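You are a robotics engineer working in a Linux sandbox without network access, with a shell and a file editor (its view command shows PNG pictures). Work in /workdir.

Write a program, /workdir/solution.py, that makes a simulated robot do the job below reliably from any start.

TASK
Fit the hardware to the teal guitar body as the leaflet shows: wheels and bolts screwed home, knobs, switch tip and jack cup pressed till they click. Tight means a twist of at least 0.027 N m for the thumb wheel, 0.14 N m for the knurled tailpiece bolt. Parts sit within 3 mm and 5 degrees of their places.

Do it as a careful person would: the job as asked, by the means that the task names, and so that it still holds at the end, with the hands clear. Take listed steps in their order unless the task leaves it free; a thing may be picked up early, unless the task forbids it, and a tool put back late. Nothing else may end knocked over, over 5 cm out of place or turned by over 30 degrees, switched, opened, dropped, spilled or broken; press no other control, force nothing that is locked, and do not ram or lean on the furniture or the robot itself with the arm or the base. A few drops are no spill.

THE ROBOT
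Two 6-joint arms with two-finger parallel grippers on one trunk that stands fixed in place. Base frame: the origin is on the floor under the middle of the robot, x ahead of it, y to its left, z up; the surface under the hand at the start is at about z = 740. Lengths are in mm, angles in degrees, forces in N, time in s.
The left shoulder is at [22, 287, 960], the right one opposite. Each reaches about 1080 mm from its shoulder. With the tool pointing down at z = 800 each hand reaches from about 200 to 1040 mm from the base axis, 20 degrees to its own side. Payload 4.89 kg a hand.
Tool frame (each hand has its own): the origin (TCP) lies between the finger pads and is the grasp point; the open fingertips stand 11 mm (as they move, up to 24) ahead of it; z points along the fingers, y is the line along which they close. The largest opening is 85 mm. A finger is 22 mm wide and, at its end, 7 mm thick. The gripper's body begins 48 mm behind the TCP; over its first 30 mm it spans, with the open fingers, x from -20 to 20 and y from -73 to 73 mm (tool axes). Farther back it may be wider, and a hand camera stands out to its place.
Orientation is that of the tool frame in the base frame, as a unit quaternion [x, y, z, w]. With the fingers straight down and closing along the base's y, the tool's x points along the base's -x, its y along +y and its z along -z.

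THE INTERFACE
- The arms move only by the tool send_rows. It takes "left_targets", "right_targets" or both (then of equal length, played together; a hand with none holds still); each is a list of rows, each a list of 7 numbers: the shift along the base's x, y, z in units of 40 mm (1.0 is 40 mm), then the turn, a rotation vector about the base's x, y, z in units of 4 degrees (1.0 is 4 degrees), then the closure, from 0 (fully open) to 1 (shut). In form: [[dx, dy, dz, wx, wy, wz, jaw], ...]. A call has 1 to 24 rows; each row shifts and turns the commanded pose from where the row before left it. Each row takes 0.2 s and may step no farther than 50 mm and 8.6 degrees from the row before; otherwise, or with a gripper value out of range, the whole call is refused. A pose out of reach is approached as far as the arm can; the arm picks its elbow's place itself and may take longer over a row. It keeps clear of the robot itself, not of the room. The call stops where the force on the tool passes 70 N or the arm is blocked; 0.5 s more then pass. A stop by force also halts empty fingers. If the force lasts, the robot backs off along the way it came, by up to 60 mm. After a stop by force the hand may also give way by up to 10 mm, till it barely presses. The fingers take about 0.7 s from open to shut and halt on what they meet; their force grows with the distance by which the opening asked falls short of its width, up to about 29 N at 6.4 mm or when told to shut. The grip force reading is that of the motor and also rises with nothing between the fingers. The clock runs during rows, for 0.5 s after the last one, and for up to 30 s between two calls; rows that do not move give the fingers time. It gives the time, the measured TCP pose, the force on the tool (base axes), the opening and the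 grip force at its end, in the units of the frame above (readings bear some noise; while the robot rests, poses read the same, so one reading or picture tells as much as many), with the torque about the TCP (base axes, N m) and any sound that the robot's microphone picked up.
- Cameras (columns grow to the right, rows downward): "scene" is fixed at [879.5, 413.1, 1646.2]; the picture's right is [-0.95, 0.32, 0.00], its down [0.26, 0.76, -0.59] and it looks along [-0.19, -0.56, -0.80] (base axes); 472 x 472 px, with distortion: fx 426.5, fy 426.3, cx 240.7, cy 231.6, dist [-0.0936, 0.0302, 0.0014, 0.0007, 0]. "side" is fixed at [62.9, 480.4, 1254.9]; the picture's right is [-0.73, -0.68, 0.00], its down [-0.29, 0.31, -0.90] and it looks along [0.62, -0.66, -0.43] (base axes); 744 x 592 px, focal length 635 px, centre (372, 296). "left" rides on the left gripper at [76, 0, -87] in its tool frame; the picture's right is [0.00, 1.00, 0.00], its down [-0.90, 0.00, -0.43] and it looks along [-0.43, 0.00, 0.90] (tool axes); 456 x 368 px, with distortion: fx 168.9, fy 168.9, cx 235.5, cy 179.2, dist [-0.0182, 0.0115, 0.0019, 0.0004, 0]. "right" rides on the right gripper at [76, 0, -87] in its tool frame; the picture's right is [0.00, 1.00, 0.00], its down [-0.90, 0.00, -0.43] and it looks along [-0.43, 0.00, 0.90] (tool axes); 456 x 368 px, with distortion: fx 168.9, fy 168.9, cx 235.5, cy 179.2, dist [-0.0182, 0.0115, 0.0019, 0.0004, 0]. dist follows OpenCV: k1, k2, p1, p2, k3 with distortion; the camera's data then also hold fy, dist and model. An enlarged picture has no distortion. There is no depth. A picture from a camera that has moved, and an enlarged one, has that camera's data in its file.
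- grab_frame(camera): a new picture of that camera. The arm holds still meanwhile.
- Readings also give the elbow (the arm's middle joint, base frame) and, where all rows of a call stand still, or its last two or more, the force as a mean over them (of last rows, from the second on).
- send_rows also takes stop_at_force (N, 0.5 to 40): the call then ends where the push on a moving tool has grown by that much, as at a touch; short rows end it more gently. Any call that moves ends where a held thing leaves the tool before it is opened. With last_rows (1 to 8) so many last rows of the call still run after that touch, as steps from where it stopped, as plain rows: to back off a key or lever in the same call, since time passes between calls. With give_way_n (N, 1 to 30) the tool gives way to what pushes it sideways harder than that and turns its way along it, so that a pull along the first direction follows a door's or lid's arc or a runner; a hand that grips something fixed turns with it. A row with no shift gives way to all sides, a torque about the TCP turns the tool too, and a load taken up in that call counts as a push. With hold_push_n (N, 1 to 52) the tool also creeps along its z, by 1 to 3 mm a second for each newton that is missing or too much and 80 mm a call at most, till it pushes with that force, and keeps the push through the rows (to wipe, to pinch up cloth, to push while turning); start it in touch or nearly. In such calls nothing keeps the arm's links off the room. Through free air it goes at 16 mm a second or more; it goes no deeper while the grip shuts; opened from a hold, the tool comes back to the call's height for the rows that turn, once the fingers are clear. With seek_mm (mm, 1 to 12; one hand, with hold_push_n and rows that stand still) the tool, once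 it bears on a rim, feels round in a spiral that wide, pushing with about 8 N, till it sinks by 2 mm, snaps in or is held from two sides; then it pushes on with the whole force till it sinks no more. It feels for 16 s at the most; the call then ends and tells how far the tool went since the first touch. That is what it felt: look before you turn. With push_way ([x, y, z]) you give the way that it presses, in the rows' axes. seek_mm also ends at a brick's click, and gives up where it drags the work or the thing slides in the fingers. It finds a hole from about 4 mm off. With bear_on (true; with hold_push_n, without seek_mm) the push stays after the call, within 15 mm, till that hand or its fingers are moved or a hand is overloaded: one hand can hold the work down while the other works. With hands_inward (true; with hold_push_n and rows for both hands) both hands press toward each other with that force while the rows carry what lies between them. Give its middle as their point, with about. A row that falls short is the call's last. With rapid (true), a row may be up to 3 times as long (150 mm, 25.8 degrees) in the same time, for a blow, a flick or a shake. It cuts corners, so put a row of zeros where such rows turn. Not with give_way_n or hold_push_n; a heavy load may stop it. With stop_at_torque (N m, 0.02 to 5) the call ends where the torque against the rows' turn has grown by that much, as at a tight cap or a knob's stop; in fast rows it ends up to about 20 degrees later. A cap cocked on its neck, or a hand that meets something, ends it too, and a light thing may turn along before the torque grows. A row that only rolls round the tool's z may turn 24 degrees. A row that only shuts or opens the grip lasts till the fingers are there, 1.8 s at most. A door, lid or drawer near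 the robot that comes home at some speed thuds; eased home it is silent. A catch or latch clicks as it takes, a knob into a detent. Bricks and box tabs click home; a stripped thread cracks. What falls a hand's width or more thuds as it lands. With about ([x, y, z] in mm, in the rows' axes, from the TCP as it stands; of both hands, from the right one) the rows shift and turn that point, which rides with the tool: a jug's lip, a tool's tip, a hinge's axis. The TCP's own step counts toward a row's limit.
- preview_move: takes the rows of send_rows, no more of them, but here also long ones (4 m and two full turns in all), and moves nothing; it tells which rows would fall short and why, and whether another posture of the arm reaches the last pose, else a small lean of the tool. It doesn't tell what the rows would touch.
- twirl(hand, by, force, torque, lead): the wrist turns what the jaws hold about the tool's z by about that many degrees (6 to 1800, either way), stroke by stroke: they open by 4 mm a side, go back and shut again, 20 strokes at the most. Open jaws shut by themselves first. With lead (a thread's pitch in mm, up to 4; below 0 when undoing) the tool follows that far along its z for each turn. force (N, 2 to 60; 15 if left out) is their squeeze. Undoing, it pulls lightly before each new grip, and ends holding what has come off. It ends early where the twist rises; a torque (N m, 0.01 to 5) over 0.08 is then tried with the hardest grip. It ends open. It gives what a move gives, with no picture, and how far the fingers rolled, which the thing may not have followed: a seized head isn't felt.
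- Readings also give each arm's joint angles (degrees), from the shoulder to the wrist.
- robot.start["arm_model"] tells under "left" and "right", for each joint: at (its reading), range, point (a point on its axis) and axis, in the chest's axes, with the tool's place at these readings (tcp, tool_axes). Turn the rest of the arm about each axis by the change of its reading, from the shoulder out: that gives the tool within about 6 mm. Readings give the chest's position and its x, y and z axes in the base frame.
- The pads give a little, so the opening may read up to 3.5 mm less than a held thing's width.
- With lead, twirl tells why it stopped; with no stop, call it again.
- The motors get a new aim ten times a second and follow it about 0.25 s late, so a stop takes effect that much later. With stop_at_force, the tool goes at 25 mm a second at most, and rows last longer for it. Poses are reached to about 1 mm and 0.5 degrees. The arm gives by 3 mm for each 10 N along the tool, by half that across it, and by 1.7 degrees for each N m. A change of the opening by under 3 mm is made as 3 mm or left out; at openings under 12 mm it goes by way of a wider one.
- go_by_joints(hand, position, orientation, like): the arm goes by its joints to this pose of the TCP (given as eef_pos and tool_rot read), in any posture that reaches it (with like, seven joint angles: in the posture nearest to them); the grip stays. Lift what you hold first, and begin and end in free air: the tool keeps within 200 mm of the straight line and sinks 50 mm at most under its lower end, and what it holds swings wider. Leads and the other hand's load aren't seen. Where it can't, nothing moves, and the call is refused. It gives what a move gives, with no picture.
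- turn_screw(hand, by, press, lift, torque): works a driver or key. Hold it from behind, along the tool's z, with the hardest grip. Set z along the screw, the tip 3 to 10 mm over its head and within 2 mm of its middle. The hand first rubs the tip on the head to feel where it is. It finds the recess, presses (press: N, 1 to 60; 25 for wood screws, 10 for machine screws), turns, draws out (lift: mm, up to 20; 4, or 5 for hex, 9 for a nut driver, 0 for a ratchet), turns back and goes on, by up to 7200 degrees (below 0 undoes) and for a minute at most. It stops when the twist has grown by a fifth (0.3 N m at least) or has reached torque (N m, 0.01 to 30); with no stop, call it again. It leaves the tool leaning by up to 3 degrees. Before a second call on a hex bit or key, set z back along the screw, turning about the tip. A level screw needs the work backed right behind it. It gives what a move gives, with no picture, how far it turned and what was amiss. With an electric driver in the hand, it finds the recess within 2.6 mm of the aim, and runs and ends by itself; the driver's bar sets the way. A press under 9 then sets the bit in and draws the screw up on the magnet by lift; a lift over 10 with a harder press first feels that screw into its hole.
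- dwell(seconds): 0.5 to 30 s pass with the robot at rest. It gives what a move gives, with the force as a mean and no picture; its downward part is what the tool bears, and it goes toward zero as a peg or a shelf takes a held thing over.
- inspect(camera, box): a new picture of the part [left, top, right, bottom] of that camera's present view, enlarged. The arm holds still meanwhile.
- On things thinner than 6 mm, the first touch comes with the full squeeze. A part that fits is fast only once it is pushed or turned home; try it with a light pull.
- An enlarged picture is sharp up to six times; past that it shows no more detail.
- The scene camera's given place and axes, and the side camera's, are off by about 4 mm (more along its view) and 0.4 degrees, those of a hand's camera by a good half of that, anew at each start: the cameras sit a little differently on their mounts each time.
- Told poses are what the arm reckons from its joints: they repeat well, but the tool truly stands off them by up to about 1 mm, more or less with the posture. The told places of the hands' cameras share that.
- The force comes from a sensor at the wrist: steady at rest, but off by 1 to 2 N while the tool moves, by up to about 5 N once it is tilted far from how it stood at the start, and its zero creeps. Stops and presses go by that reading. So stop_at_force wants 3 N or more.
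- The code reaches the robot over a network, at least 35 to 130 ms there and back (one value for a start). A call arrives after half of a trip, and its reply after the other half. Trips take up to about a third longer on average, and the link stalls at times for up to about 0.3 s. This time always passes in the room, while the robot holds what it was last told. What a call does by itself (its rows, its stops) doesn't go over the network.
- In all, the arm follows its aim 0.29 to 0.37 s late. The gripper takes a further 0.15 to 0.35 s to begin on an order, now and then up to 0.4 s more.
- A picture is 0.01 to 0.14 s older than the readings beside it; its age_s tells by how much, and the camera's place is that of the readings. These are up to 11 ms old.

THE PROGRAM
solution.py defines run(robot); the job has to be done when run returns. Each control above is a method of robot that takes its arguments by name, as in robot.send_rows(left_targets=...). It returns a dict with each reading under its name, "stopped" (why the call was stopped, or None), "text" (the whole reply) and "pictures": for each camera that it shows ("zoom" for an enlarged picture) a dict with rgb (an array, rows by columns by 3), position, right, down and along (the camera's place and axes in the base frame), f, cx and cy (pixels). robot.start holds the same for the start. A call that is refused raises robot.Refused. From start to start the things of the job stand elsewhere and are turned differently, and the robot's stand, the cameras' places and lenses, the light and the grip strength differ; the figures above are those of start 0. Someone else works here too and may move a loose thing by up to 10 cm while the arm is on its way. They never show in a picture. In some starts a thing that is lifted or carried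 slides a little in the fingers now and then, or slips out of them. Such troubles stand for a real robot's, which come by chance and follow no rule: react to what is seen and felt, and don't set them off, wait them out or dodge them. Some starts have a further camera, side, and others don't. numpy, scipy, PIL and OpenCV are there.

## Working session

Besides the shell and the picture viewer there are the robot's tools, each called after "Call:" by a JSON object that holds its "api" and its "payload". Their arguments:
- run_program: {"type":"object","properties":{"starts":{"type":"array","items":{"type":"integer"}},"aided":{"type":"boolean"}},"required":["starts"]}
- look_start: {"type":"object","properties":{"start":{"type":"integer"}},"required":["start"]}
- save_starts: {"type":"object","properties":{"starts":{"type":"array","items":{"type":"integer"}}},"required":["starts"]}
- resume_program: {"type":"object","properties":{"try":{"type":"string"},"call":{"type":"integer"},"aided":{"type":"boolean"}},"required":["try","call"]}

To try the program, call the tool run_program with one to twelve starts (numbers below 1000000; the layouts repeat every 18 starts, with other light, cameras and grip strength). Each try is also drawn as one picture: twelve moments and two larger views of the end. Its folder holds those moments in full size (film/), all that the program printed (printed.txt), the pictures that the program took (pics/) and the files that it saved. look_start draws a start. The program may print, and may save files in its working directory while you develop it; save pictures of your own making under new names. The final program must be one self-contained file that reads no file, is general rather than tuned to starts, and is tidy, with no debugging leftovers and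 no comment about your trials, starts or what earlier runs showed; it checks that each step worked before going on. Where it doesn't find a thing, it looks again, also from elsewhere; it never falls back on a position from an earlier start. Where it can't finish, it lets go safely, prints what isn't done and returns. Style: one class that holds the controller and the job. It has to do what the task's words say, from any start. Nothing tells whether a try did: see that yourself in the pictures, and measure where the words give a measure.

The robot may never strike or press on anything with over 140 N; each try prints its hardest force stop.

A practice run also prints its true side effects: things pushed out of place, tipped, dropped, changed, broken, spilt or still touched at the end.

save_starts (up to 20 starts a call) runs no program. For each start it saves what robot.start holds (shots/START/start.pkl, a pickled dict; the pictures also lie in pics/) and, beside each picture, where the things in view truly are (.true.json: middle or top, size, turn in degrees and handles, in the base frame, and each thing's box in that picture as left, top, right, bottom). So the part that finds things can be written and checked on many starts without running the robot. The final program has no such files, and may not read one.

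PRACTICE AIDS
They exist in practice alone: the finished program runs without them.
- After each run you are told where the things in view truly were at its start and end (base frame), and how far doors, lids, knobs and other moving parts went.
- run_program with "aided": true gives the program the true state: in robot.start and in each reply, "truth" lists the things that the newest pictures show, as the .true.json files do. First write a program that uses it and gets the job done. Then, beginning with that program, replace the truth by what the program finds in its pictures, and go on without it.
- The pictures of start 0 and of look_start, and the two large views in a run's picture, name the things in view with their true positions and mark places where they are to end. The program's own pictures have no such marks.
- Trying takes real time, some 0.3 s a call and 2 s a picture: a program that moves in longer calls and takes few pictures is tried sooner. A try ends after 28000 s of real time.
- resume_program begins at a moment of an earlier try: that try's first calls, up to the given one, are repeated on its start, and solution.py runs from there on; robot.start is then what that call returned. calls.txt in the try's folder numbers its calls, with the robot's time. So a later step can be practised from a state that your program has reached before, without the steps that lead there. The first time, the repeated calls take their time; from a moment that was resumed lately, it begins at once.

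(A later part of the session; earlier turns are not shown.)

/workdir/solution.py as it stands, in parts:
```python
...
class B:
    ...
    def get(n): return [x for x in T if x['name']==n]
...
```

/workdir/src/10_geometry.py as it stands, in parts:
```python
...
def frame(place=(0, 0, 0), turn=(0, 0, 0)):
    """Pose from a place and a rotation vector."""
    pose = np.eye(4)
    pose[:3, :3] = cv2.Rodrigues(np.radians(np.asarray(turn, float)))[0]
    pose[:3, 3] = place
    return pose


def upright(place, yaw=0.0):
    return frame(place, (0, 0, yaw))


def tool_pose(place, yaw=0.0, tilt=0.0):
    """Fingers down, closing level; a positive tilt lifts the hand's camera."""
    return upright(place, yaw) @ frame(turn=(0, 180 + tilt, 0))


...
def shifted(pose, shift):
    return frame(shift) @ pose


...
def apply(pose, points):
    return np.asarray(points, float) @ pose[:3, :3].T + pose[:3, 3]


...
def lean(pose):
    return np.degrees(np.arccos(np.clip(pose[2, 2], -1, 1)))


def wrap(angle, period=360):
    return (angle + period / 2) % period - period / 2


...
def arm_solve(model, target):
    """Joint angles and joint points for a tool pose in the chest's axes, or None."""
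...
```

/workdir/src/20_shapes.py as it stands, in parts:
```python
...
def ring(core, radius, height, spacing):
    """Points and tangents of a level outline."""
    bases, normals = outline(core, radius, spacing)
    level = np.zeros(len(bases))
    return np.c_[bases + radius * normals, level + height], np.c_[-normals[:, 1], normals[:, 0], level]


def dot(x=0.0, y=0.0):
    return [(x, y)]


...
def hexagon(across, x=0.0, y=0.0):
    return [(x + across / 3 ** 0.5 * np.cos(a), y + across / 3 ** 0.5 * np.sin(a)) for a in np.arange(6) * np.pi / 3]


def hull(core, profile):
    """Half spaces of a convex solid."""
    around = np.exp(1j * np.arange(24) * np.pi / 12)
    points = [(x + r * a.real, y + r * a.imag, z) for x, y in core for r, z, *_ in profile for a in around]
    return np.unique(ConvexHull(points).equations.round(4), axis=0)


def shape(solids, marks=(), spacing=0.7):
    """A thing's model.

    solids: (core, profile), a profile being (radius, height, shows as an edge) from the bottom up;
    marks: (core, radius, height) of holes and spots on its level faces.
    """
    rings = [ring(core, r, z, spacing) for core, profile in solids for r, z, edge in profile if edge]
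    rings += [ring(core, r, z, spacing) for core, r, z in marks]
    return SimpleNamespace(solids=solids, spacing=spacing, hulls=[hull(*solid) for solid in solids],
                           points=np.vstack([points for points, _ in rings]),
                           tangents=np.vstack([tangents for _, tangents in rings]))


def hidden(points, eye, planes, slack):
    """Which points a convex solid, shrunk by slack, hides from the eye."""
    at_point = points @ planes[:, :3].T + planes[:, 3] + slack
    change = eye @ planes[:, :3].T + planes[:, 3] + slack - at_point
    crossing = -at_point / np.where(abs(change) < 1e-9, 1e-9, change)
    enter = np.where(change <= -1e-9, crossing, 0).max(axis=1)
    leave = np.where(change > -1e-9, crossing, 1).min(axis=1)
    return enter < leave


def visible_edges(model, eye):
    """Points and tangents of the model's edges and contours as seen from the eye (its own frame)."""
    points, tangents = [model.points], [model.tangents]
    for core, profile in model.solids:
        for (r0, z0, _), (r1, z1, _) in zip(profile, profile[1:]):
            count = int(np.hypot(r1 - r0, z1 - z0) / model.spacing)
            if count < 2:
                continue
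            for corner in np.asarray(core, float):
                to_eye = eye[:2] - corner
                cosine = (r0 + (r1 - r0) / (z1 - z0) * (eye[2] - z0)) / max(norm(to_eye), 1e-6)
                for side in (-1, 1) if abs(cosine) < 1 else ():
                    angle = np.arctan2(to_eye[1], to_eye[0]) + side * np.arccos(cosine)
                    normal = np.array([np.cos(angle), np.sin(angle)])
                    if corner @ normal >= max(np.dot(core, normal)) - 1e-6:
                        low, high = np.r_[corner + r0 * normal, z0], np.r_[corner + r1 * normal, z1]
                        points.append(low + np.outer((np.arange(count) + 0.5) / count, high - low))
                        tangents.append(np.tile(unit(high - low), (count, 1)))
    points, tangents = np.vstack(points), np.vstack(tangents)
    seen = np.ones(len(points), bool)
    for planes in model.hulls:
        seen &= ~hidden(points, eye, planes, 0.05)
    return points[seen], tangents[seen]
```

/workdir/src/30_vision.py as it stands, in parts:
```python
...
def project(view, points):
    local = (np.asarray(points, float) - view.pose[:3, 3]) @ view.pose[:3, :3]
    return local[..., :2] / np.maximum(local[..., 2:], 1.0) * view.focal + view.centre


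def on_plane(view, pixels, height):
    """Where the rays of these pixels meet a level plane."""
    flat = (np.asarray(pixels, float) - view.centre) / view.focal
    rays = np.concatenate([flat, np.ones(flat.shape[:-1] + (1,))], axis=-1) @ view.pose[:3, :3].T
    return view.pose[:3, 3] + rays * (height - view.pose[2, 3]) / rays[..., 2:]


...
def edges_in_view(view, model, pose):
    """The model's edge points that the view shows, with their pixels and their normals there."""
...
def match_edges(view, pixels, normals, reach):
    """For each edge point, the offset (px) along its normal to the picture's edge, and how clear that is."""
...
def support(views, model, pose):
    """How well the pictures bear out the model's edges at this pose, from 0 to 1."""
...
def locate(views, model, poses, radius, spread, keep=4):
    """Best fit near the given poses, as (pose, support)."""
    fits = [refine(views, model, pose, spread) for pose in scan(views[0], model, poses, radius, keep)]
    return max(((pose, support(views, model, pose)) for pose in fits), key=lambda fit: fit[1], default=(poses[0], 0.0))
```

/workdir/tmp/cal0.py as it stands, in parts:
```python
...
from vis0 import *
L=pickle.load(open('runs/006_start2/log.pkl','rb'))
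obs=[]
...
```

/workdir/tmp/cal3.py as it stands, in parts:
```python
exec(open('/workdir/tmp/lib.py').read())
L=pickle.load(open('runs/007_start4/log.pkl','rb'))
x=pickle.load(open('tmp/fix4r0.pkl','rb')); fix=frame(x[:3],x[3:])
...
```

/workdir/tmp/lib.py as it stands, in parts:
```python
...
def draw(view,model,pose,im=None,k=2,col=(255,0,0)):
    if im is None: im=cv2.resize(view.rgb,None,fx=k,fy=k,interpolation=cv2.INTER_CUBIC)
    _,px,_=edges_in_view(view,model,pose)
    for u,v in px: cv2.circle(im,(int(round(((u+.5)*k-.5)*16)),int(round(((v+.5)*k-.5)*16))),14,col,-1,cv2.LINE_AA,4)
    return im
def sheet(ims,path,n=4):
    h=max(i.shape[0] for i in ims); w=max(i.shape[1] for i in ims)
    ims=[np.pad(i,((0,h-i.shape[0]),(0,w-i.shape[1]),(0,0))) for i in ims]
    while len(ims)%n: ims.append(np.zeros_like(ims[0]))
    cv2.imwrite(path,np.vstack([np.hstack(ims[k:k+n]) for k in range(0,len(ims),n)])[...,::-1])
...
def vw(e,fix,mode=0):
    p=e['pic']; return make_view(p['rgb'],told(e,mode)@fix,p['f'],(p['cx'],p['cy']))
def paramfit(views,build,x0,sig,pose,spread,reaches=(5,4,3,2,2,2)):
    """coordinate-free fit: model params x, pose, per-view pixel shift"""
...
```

View /workdir/tmp/a.png

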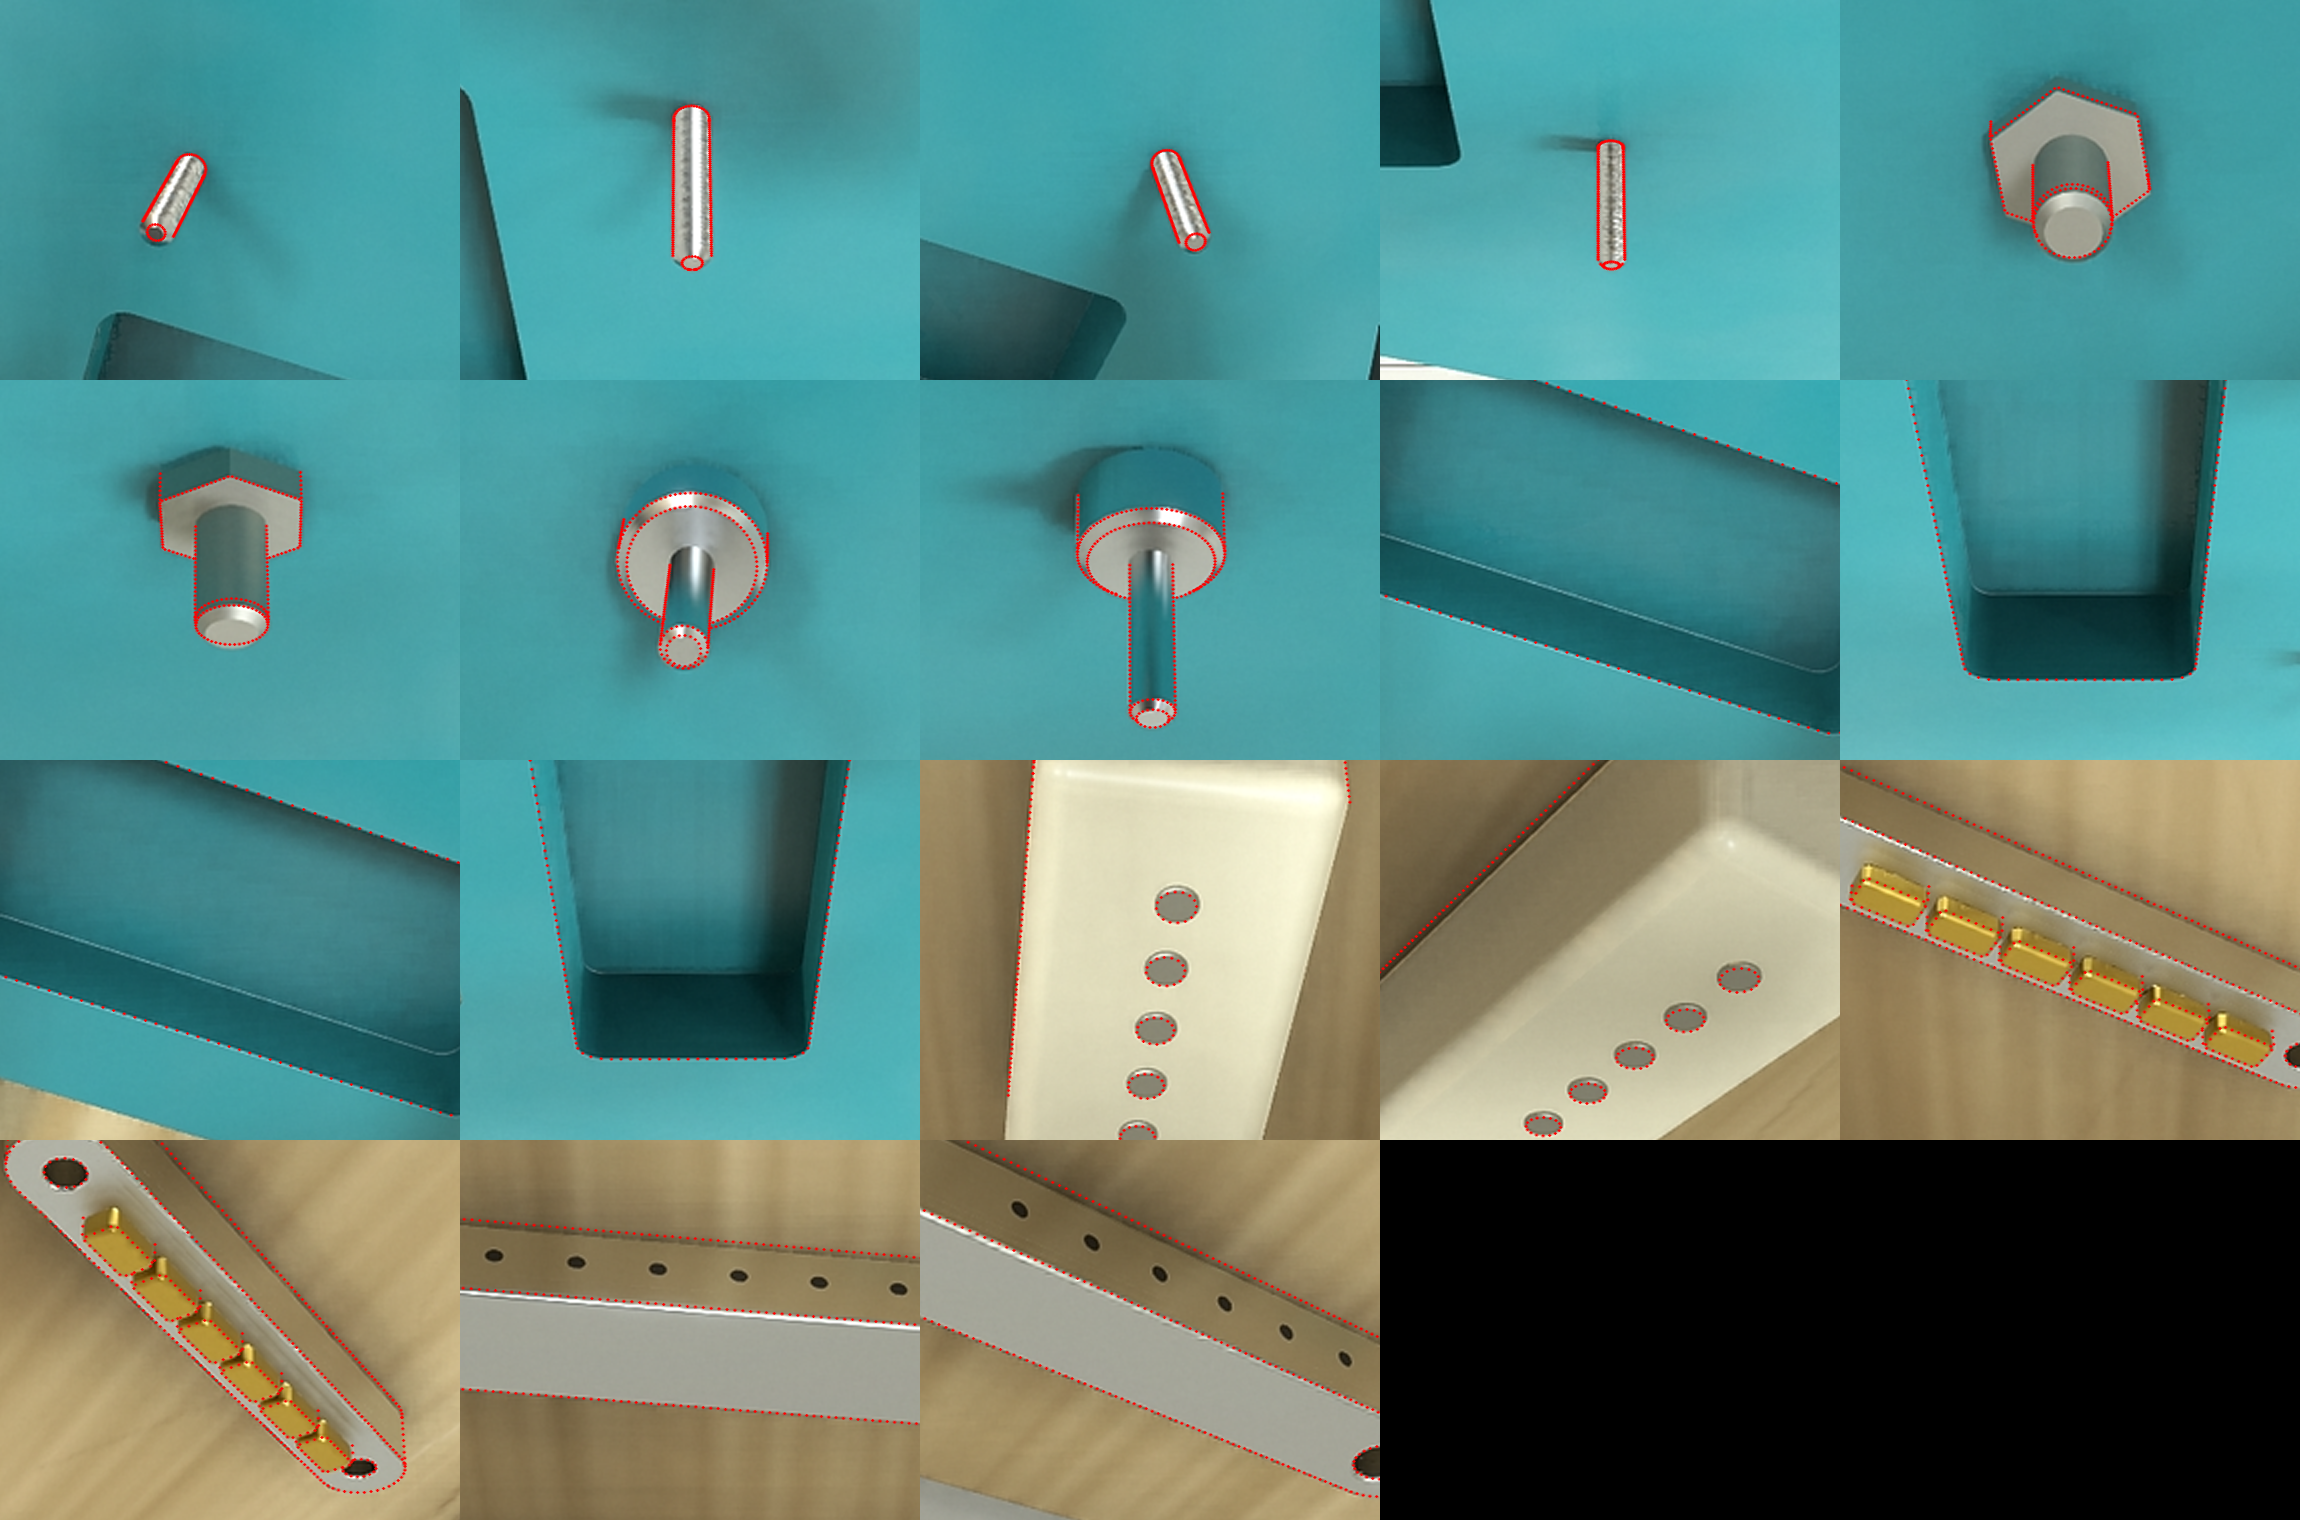

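```bash
cd /workdir; python3 - <<'E'
s=open('src/20_shapes.py').read()
a=s.index('def shape('); b=s.index('def hidden(')
s=s[:a]+'''def shape(solids, marks=(), spacing=0.7):
    """A thing's model.

    solids: (core, profile), a profile being (radius, height, is a crease) from the bottom up;
    marks: (core, radius, height) of holes and spots on its level faces.
    A ring that is no crease shows only where one of the two faces that meet in it is turned away.
    """
    rings = [(*ring(core, r, z, spacing), np.array([[0, 1], [0, -1]])) for core, r, z in marks]
    for core, profile in solids:
        faces = [(0, -1)] + [(z1 - z0, r0 - r1) for (r0, z0, _), (r1, z1, _) in zip(profile, profile[1:])] + [(0, 1)]
        for k, (r, z, crease) in enumerate(profile):
            rings.append((*ring(core, r, z, spacing), np.array([[0, 1], [0, -1]] if crease else faces[k:k + 2])))
    points, tangents = (np.vstack([entry[k] for entry in rings]) for k in (0, 1))
    slopes = np.concatenate([np.broadcast_to(faces, (len(found), 2, 2)) for found, _, faces in rings])
    normals = slopes[..., :1] * np.cross(tangents, UP)[:, None] + slopes[..., 1:] * UP
    return SimpleNamespace(solids=solids, spacing=spacing, hulls=[hull(*solid) for solid in solids],
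                           points=points, tangents=tangents, normals=normals)


'''+s[b:]
s=s.replace('''    points, tangents = [model.points], [model.tangents]
''','''    shows = np.einsum("nfk,nk->nf", model.normals, eye - model.points).prod(axis=1) < 0
    points, tangents = [model.points[shows]], [model.tangents[shows]]
''')
open('src/20_shapes.py','w').write(s)
E
cat > tmp/cal4.py <<'E'
exec(open('/workdir/tmp/lib.py').read())
L=pickle.load(open('runs/007_start4/log.pkl','rb'))
JACK=shape([],[(dot(),9.5,0)]); obs=[]
for e in L[:6]:
    v=vw(e,np.eye(4)); pose,s=locate([v],JACK,[frame(e['aim'])],8,[5,5,3,0,0,0])
    loc,px,n=edges_in_view(v,JACK,pose); o,c=match_edges(v,px,n,2); obs.append((v,v.pose.copy(),loc,px+n*o[:,None],n,c))
def res(x):
    out=[]
    for v,T,loc,q,n,c in obs:
        v.pose=T@frame(x[:3],x[3:6]); out.append(((project(v,loc+x[6:9])-q)*n).sum(1)*c)
    return np.r_[np.concatenate(out),x[:3]/2,x[3:6]/.2]
s=least_squares(res,np.r_[np.zeros(6),L[0]['aim']],loss='soft_l1'); print(s.x); fix=frame(s.x[:3],s.x[3:6])
O=np.zeros(3); ims=[]
def go(name,ids,build,x0,sig,poses,spread,R=6):
    vs=[vw(L[i],fix) for i in ids]
    pose,s=locate(vs,build(*x0),poses,R,spread)
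    x,pose,sh=paramfit(vs,build,x0,sig,pose,spread); m=build(*x)
    print(name,x,pose[:3,3]-O,round(lean(pose),2),round(support(vs,m,pose),2),sh.ravel())
    for v in vs:
        im=draw(v,m,pose,k=2); c=(project(v,apply(pose,[0,0,dict(bolt=24,cup=17,knob=9,tip=9).get(name,2)]))*2).astype(int); c=np.clip(c,[190,190],[912-190,746-190]); ims.append(im[c[1]-190:c[1]+190,c[0]-190:c[0]+190])
S=[3,3,2,0,0,0]
go('ring',[6,7,8],lambda r,h,rh:shape([(dot(),[(r,0,1),(r,h,1)])],[(dot(),rh,h)]),[17.5,2,6.3],[.3,.3,.3],[frame([682,45,764])],S)
go('tip',[9,10,11],lambda a,b,h,c,h2,d:shape([(dot(),[(a,0,1),(b,h,0),(c,h2,0),(d,18,0)])],[(dot(),1.8,0)],.5),[4.2,6,13.5,4.8,16.5,2.8],[.5,.3,1,.5,.5,.5],[upright([670,22,761],y)@frame(turn=[0,84,0])@frame([0,0,-9]) for y in range(0,360,15)],[3,3,3,5,5,0])
go('wheel',[12,13,14],lambda r,h,r2,rh:shape([(dot(),[(r,.5,1),(r,h-.6,0),(r2,h,1)])],[(dot(),rh,h)]),[9.9,5,9.2,2.3],[.3,.3,.3,.3],[frame([730,70,764])],S)
go('cup',[15,16,17],lambda rb,h0,r,h,r2,rh:shape([(dot(),[(rb,0,1),(rb,h0,0)]),(dot(),[(r,h0,1),(r,h-.7,0),(r2,h,1)])],[(dot(),rh,22)]),[9.3,15,14,18,13.3,3.2],[.3,1,.3,1,.3,.3],[frame([785,20,748])],S)
go('bolt',[18,19,20],lambda rs,h0,r,c,r2:shape([(dot(),[(rs,14,0),(rs,h0,0)]),(dot(),[(r,h0,1),(r,31-c,0),(r2,31,1)])]),[3.9,21,9.9,.8,9.2],[.3,1.5,.3,.3,.3],[frame([845,70,743])],S)
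go('knob',[21,22,23],lambda r0,h0,r1,r2,c,r3:shape([(dot(),[(r0,0,1),(r0,h0,0)]),(dot(),[(r1,h0,0),(r2,16-c,0),(r3,16,1)])]),[12.5,2,11.8,11.2,1.2,10.2],[.3,1,.5,.5,.5,.5],[frame([580,122,740])],S)
sheet(ims,'tmp/a.png',6)
L=pickle.load(open('runs/006_start2/log.pkl','rb'))
POT=shape([(hexagon(12),[(0,0,0),(0,3,1)]),(dot(),[(3,3,0),(3,13.2,1),(2.2,14,1)])],spacing=.4); HOLE=shape([],[(dot(),4.3,0)])
for e in L[3:]:
    if e['name'][:3] in('pot','th1','th2','jac'):
        v=vw(e,np.eye(4),1); m=dict(p=POT,t=HOLE,j=JACK)[e['name'][0]]
        pose,s=locate([v],m,[frame([*e['aim'][:2],785])],16,[3,3,0,0,0,0])
        if e['name']=='th1': o=pose[:3,3]+[41,0,0]
        print(e['name'],pose[:3,3]-o,round(s,2))
E
python3 tmp/cal4.py
```

```text
[  1.4   -1.32  -4.34  -0.03   0.14  -0.02 665.48 -91.15 785.32]
ring [17.5   2.09  6.31] [682.32  45.81 764.44] 0.0 0.95 [ 0.82  0.38 -0.35  1.17  0.41 -0.39]
tip [ 4.26  6.13 12.73  5.54 16.91  2.84] [674.97  14.57 761.25] 85.41 0.64 [ 0.01 -0.17  0.09  0.18  0.18  0.07]
wheel [9.52 5.29 9.52 2.33] [730.3   70.89 763.94] 0.0 0.76 [ 0.72 -0.08 -0.02  0.84  0.11 -0.1 ]
cup [ 9.15 14.86 13.94 17.99 13.45  3.2 ] [785.37  20.97 748.41] 0.0 0.75 [ 0.73  0.64 -0.42  0.15 -0.62 -0.43]
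bolt [ 3.94 22.77  9.94  0.96  9.2 ] [845.39  70.92 743.44] 0.0 0.69 [ 0.36 -0.45  0.23  0.37 -0.04  0.27]
knob [12.54  1.45 11.83 11.41  1.52 10.53] [580.58 122.94 740.02] 0.0 0.77 [ 0.77 -0.47  0.23  0.67 -0.18  0.15]
th1 [-41.   0.   0.] 0.98
th2 [41.03 -0.14  0.  ] 0.98
jack [-45.33  82.16   0.  ] 0.9
pot1 [-98.04 -66.29   0.  ] 0.68
pot2 [-125.    -21.06    0.  ] 0.73
pot3 [-85.05  11.8    0.  ] 0.74
pot4 [-112.07   57.      0.  ] 0.75
th1 [-41.   0.   0.] 0.93
th2 [40.88 -0.27  0.  ] 0.78
jack [-45.19  82.35   0.  ] 0.67
pot1 [-98.52 -66.22   0.  ] 0.8
pot2 [-125.08  -20.72    0.  ] 0.8
pot3 [-85.11  11.99   0.  ] 0.81
pot4 [-112.31   57.03    0.  ] 0.81
th1 [-41.   0.   0.] 0.99
th2 [40.96 -0.18  0.  ] 0.98
jack [-44.71  82.13   0.  ] 0.8
pot1 [-97.78 -66.34   0.  ] 0.72
pot2 [-124.75  -20.91    0.  ] 0.76
pot3 [-85.13  11.86   0.  ] 0.77
pot4 [-111.85   57.11    0.  ] 0.75
```

View /workdir/tmp/a.png

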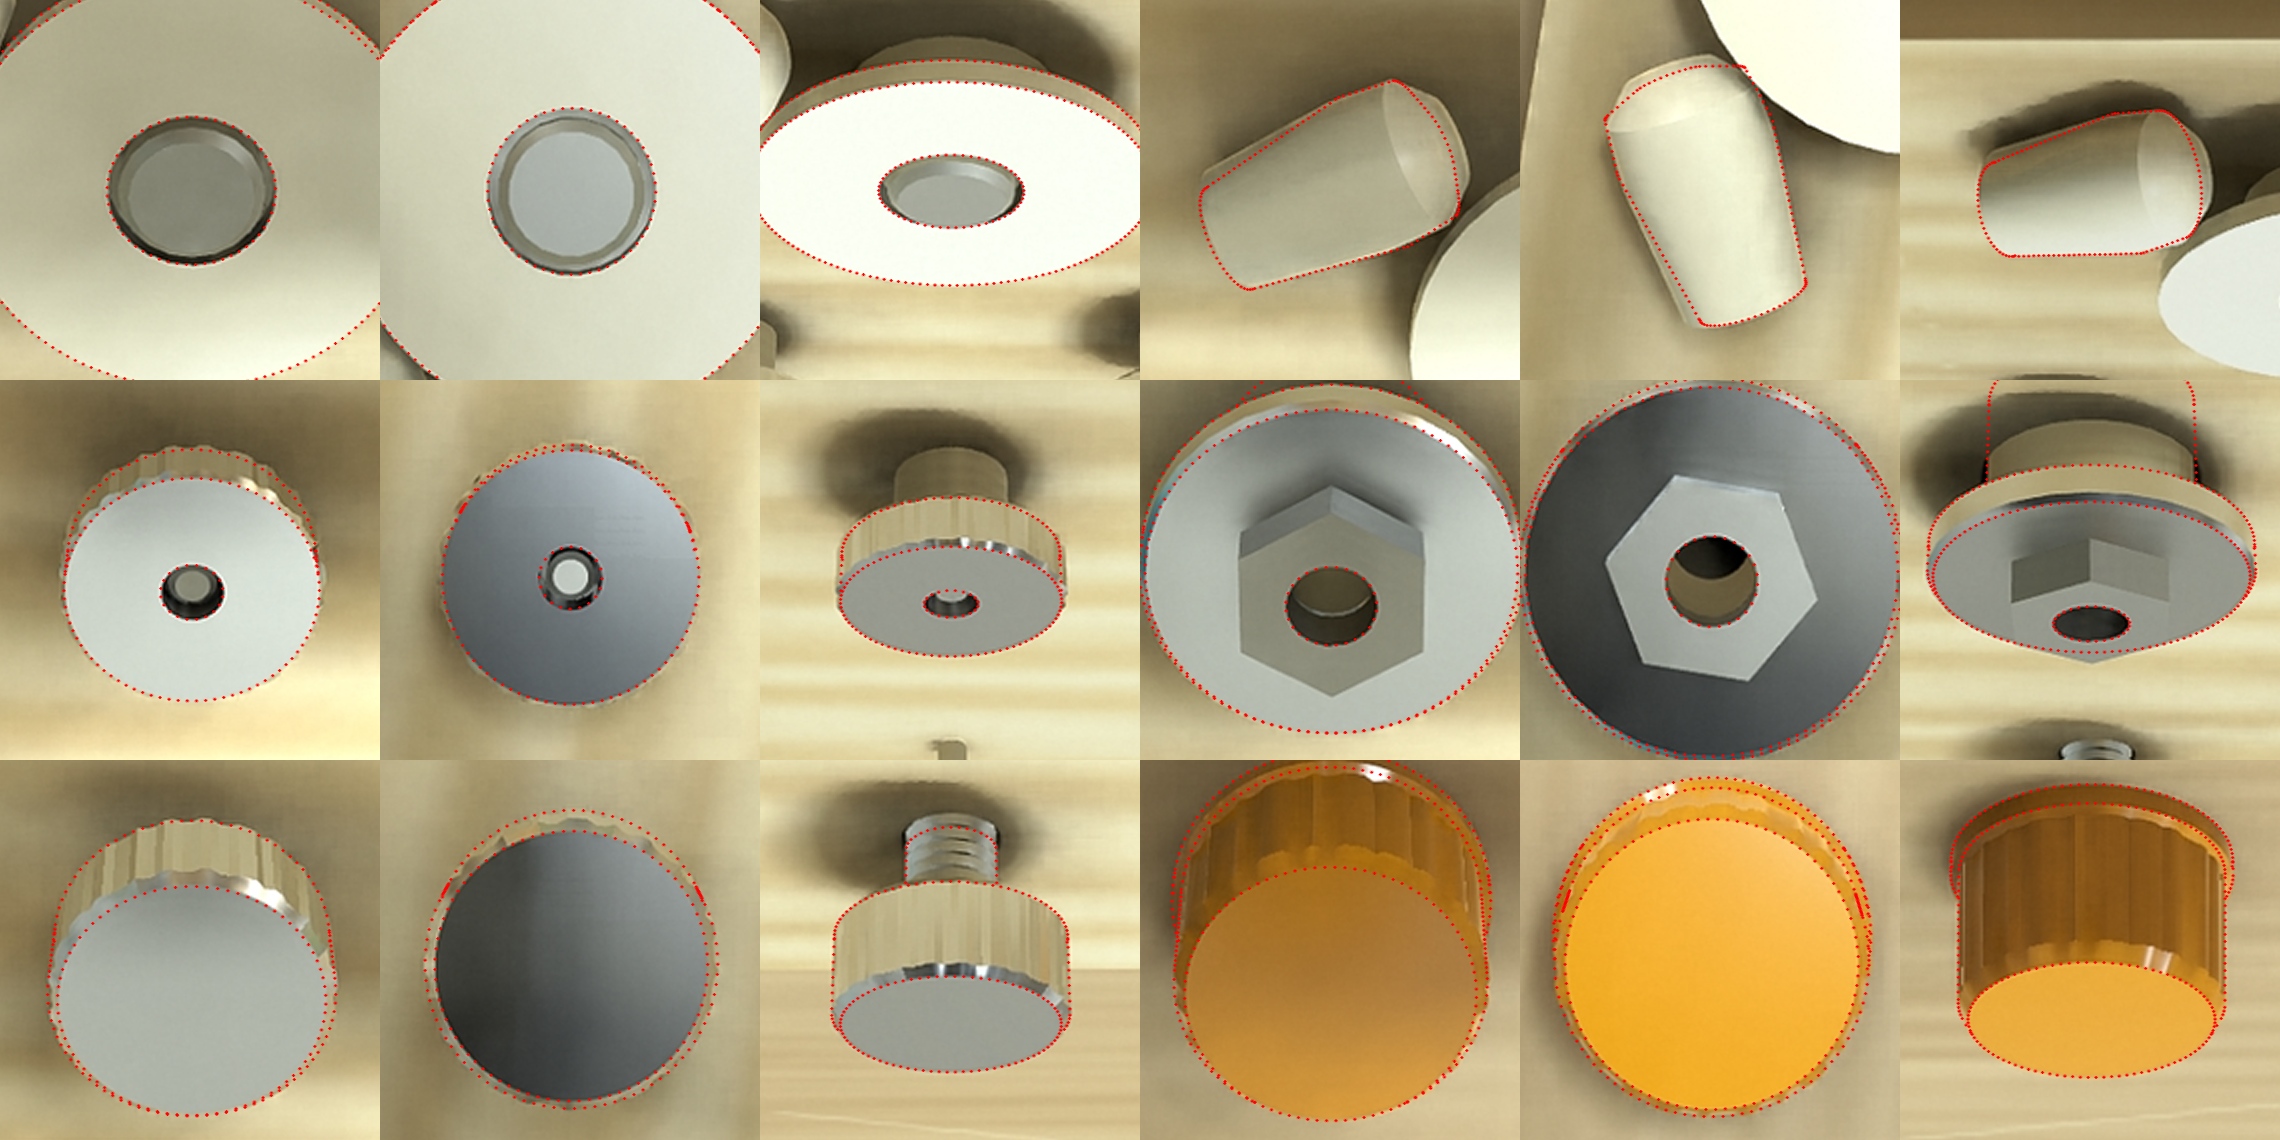

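```bash
cd /workdir; python3 - <<'E'
s=open('tmp/cal4.py').read()
s=s[:s.index("go('ring'")]+'''
go('tip',[9,10,11],lambda a,b,h,c,h2,d:shape([(dot(),[(a,0,1),(b,h,1),(c,h2,0),(d,18,0)])],[(dot(),1.8,0)],.5),[4.5,6,14.5,4.8,17,2.8],[.3,.2,1,.5,.5,.8],[upright([670,22,761],y)@frame(turn=[0,84,0])@frame([0,0,-9]) for y in range(0,360,15)],[3,3,3,5,5,0])
sheet([cv2.resize(i,None,fx=1.5,fy=1.5) for i in ims],'tmp/a.png',3)
v=vw(L[9],fix); print(on_plane(v,np.array([[41,89],[455,87],[62,372]]),756.3))
v=vw(L[18],fix); print(on_plane(v,np.array([[377,320],[0,321],[398,0]]),756.3))
'''
exec(s)
E
cat > tmp/wall.py <<'E'
exec(open('/workdir/tmp/lib.py').read())
import json
for i in range(18):
    s=pickle.load(open(f'shots/{i}/start.pkl','rb')); m=s['arm_model']['right']; T={}
    for f in glob.glob(f'shots/{i}/pics/*.true.json'):
        for t in json.load(open(f))['things']: T[(t['name'],tuple(t['centre']))]=t
    by=[t for t in T.values() if t['name']=='jack cup'][0]['centre'][1]-292.5
    out=[]
    for t in T.values():
        if t['name'] in('cream pickup','six-saddle bridge','tailpiece'):
            best=None
            for skew,tilt,flip in sorted(itertools.product((0,-15,15,-30,30,-45,45),range(-40,56,5),(0,180)),key=lambda c:abs(c[0])*10+abs(c[1])):
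                yaw=wrap(t['yaw']+90+flip+skew)
                P=tool_pose(t['centre'],yaw,tilt)@frame([0,0,-20]); r=arm_solve(m,shifted(P,[0,0,-960]))
                if r and r[1][4][1]>by-352+15 and abs(r[0][6])<168: best=(round(yaw),tilt,skew); break
            out.append(f"{t['name'][:6]} dy={t['centre'][1]-by:.0f} {best}")
    print(i,by,' | '.join(out))
E
python3 tmp/wall.py
```

```text
[  1.4   -1.32  -4.34  -0.03   0.14  -0.02 665.48 -91.15 785.32]
tip [ 4.89  6.3  14.18  4.96 16.99  2.69] [674.16  14.81 761.  ] 83.77 0.54 [-0.17 -0.09  0.06 -0.01  0.17  0.03]
[[655.38  -4.02 756.3 ]
 [655.2   57.79 756.3 ]
 [708.13  -4.65 756.3 ]]
[[870.07  96.3  756.3 ]
 [870.2   34.49 756.3 ]
 [815.44  95.74 756.3 ]]
0 -172.5 cream  dy=-322 (-116, -25, 15) | cream  dy=-304 (-142, -35, 30) | six-sa dy=-200 (-100, 0, 0) | tailpi dy=-336 (-124, -30, 0)
1 -322.5 cream  dy=-298 (-149, -25, 15) | cream  dy=-322 (-82, -15, 0) | six-sa dy=-298 (-151, -15, 0) | tailpi dy=-286 (46, 0, 0)
2 -172.5 cream  dy=-300 (-36, -35, -45) | cream  dy=-320 (-124, -30, 45) | six-sa dy=-338 (-92, -25, 0) | tailpi dy=-322 (-41, -35, -15)
3 -272.5 cream  dy=-336 (-42, -35, -45) | cream  dy=-320 (-120, -20, 0) | six-sa dy=-328 (-60, -20, 0) | tailpi dy=-312 (-86, -15, 0)
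4 -272.5 cream  dy=-332 (-117, -25, 0) | cream  dy=-320 (-97, -20, 0) | six-sa dy=-316 (-30, -15, 0) | tailpi dy=-346 (-36, -35, -30)
5 -222.5 cream  dy=-324 (-40, -35, -30) | cream  dy=-326 (-66, -20, 0) | six-sa dy=-308 (-11, -35, -15) | tailpi dy=-372 (-128, -35, 15)
6 -272.5 cream  dy=-330 (-106, -25, 0) | cream  dy=-298 (-42, -20, 0) | six-sa dy=-326 (-72, -15, 0) | tailpi dy=-298 (-141, -20, 0)
7 -322.5 cream  dy=-198 (-59, 0, 0) | cream  dy=-330 (-142, -35, 30) | six-sa dy=-284 (-35, 0, 0) | tailpi dy=-376 (-138, -40, 15)
8 -172.5 cream  dy=-276 (-156, -30, 15) | cream  dy=-260 (-24, -25, 0) | six-sa dy=-332 (-123, -30, 45) | tailpi dy=-328 (35, 45, 30)
9 -222.5 cream  dy=-276 (-15, -40, -15) | cream  dy=-356 (-73, -30, 0) | six-sa dy=-302 (-66, -15, 0) | tailpi dy=-316 (-27, -35, -15)
10 -172.5 cream  dy=-322 (-36, -40, 0) | cream  dy=-324 (-103, -25, 0) | six-sa dy=-292 (-147, -30, 0) | tailpi dy=-366 (-124, -40, 45)
11 -172.5 cream  dy=-214 (-36, -10, 0) | cream  dy=-328 (-121, -30, 30) | six-sa dy=-304 (-32, -30, 0) | tailpi dy=-326 (-84, -25, 0)
12 -272.5 cream  dy=-300 (-86, -10, 0) | cream  dy=-308 (-27, -35, 0) | six-sa dy=-276 (2, 0, 0) | tailpi dy=-350 (-47, -20, 0)
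13 -172.5 cream  dy=-318 (-63, -25, 0) | cream  dy=-288 (-78, -15, 0) | six-sa dy=-290 (-13, -35, -15) | tailpi dy=-348 (-132, -40, 30)
14 -172.5 cream  dy=-270 (-17, -35, -15) | cream  dy=-354 (-60, -35, 0) | six-sa dy=-298 (-119, -20, 0) | tailpi dy=-320 (-141, -40, 0)
15 -372.5 cream  dy=-344 (-52, -20, 0) | cream  dy=-354 (-94, -15, 0) | six-sa dy=-310 (-38, 0, 0) | tailpi dy=-324 (104, 0, 0)
16 -172.5 cream  dy=-292 (-35, -25, 0) | cream  dy=-308 (-126, -25, 30) | six-sa dy=-266 (-18, -20, -15) | tailpi dy=-338 (-136, -40, 15)
17 -172.5 cream  dy=-176 (4, 0, 0) | cream  dy=-316 (-38, -35, 0) | six-sa dy=-332 (-125, -35, 30) | tailpi dy=-352 (-48, -35, 0)
```

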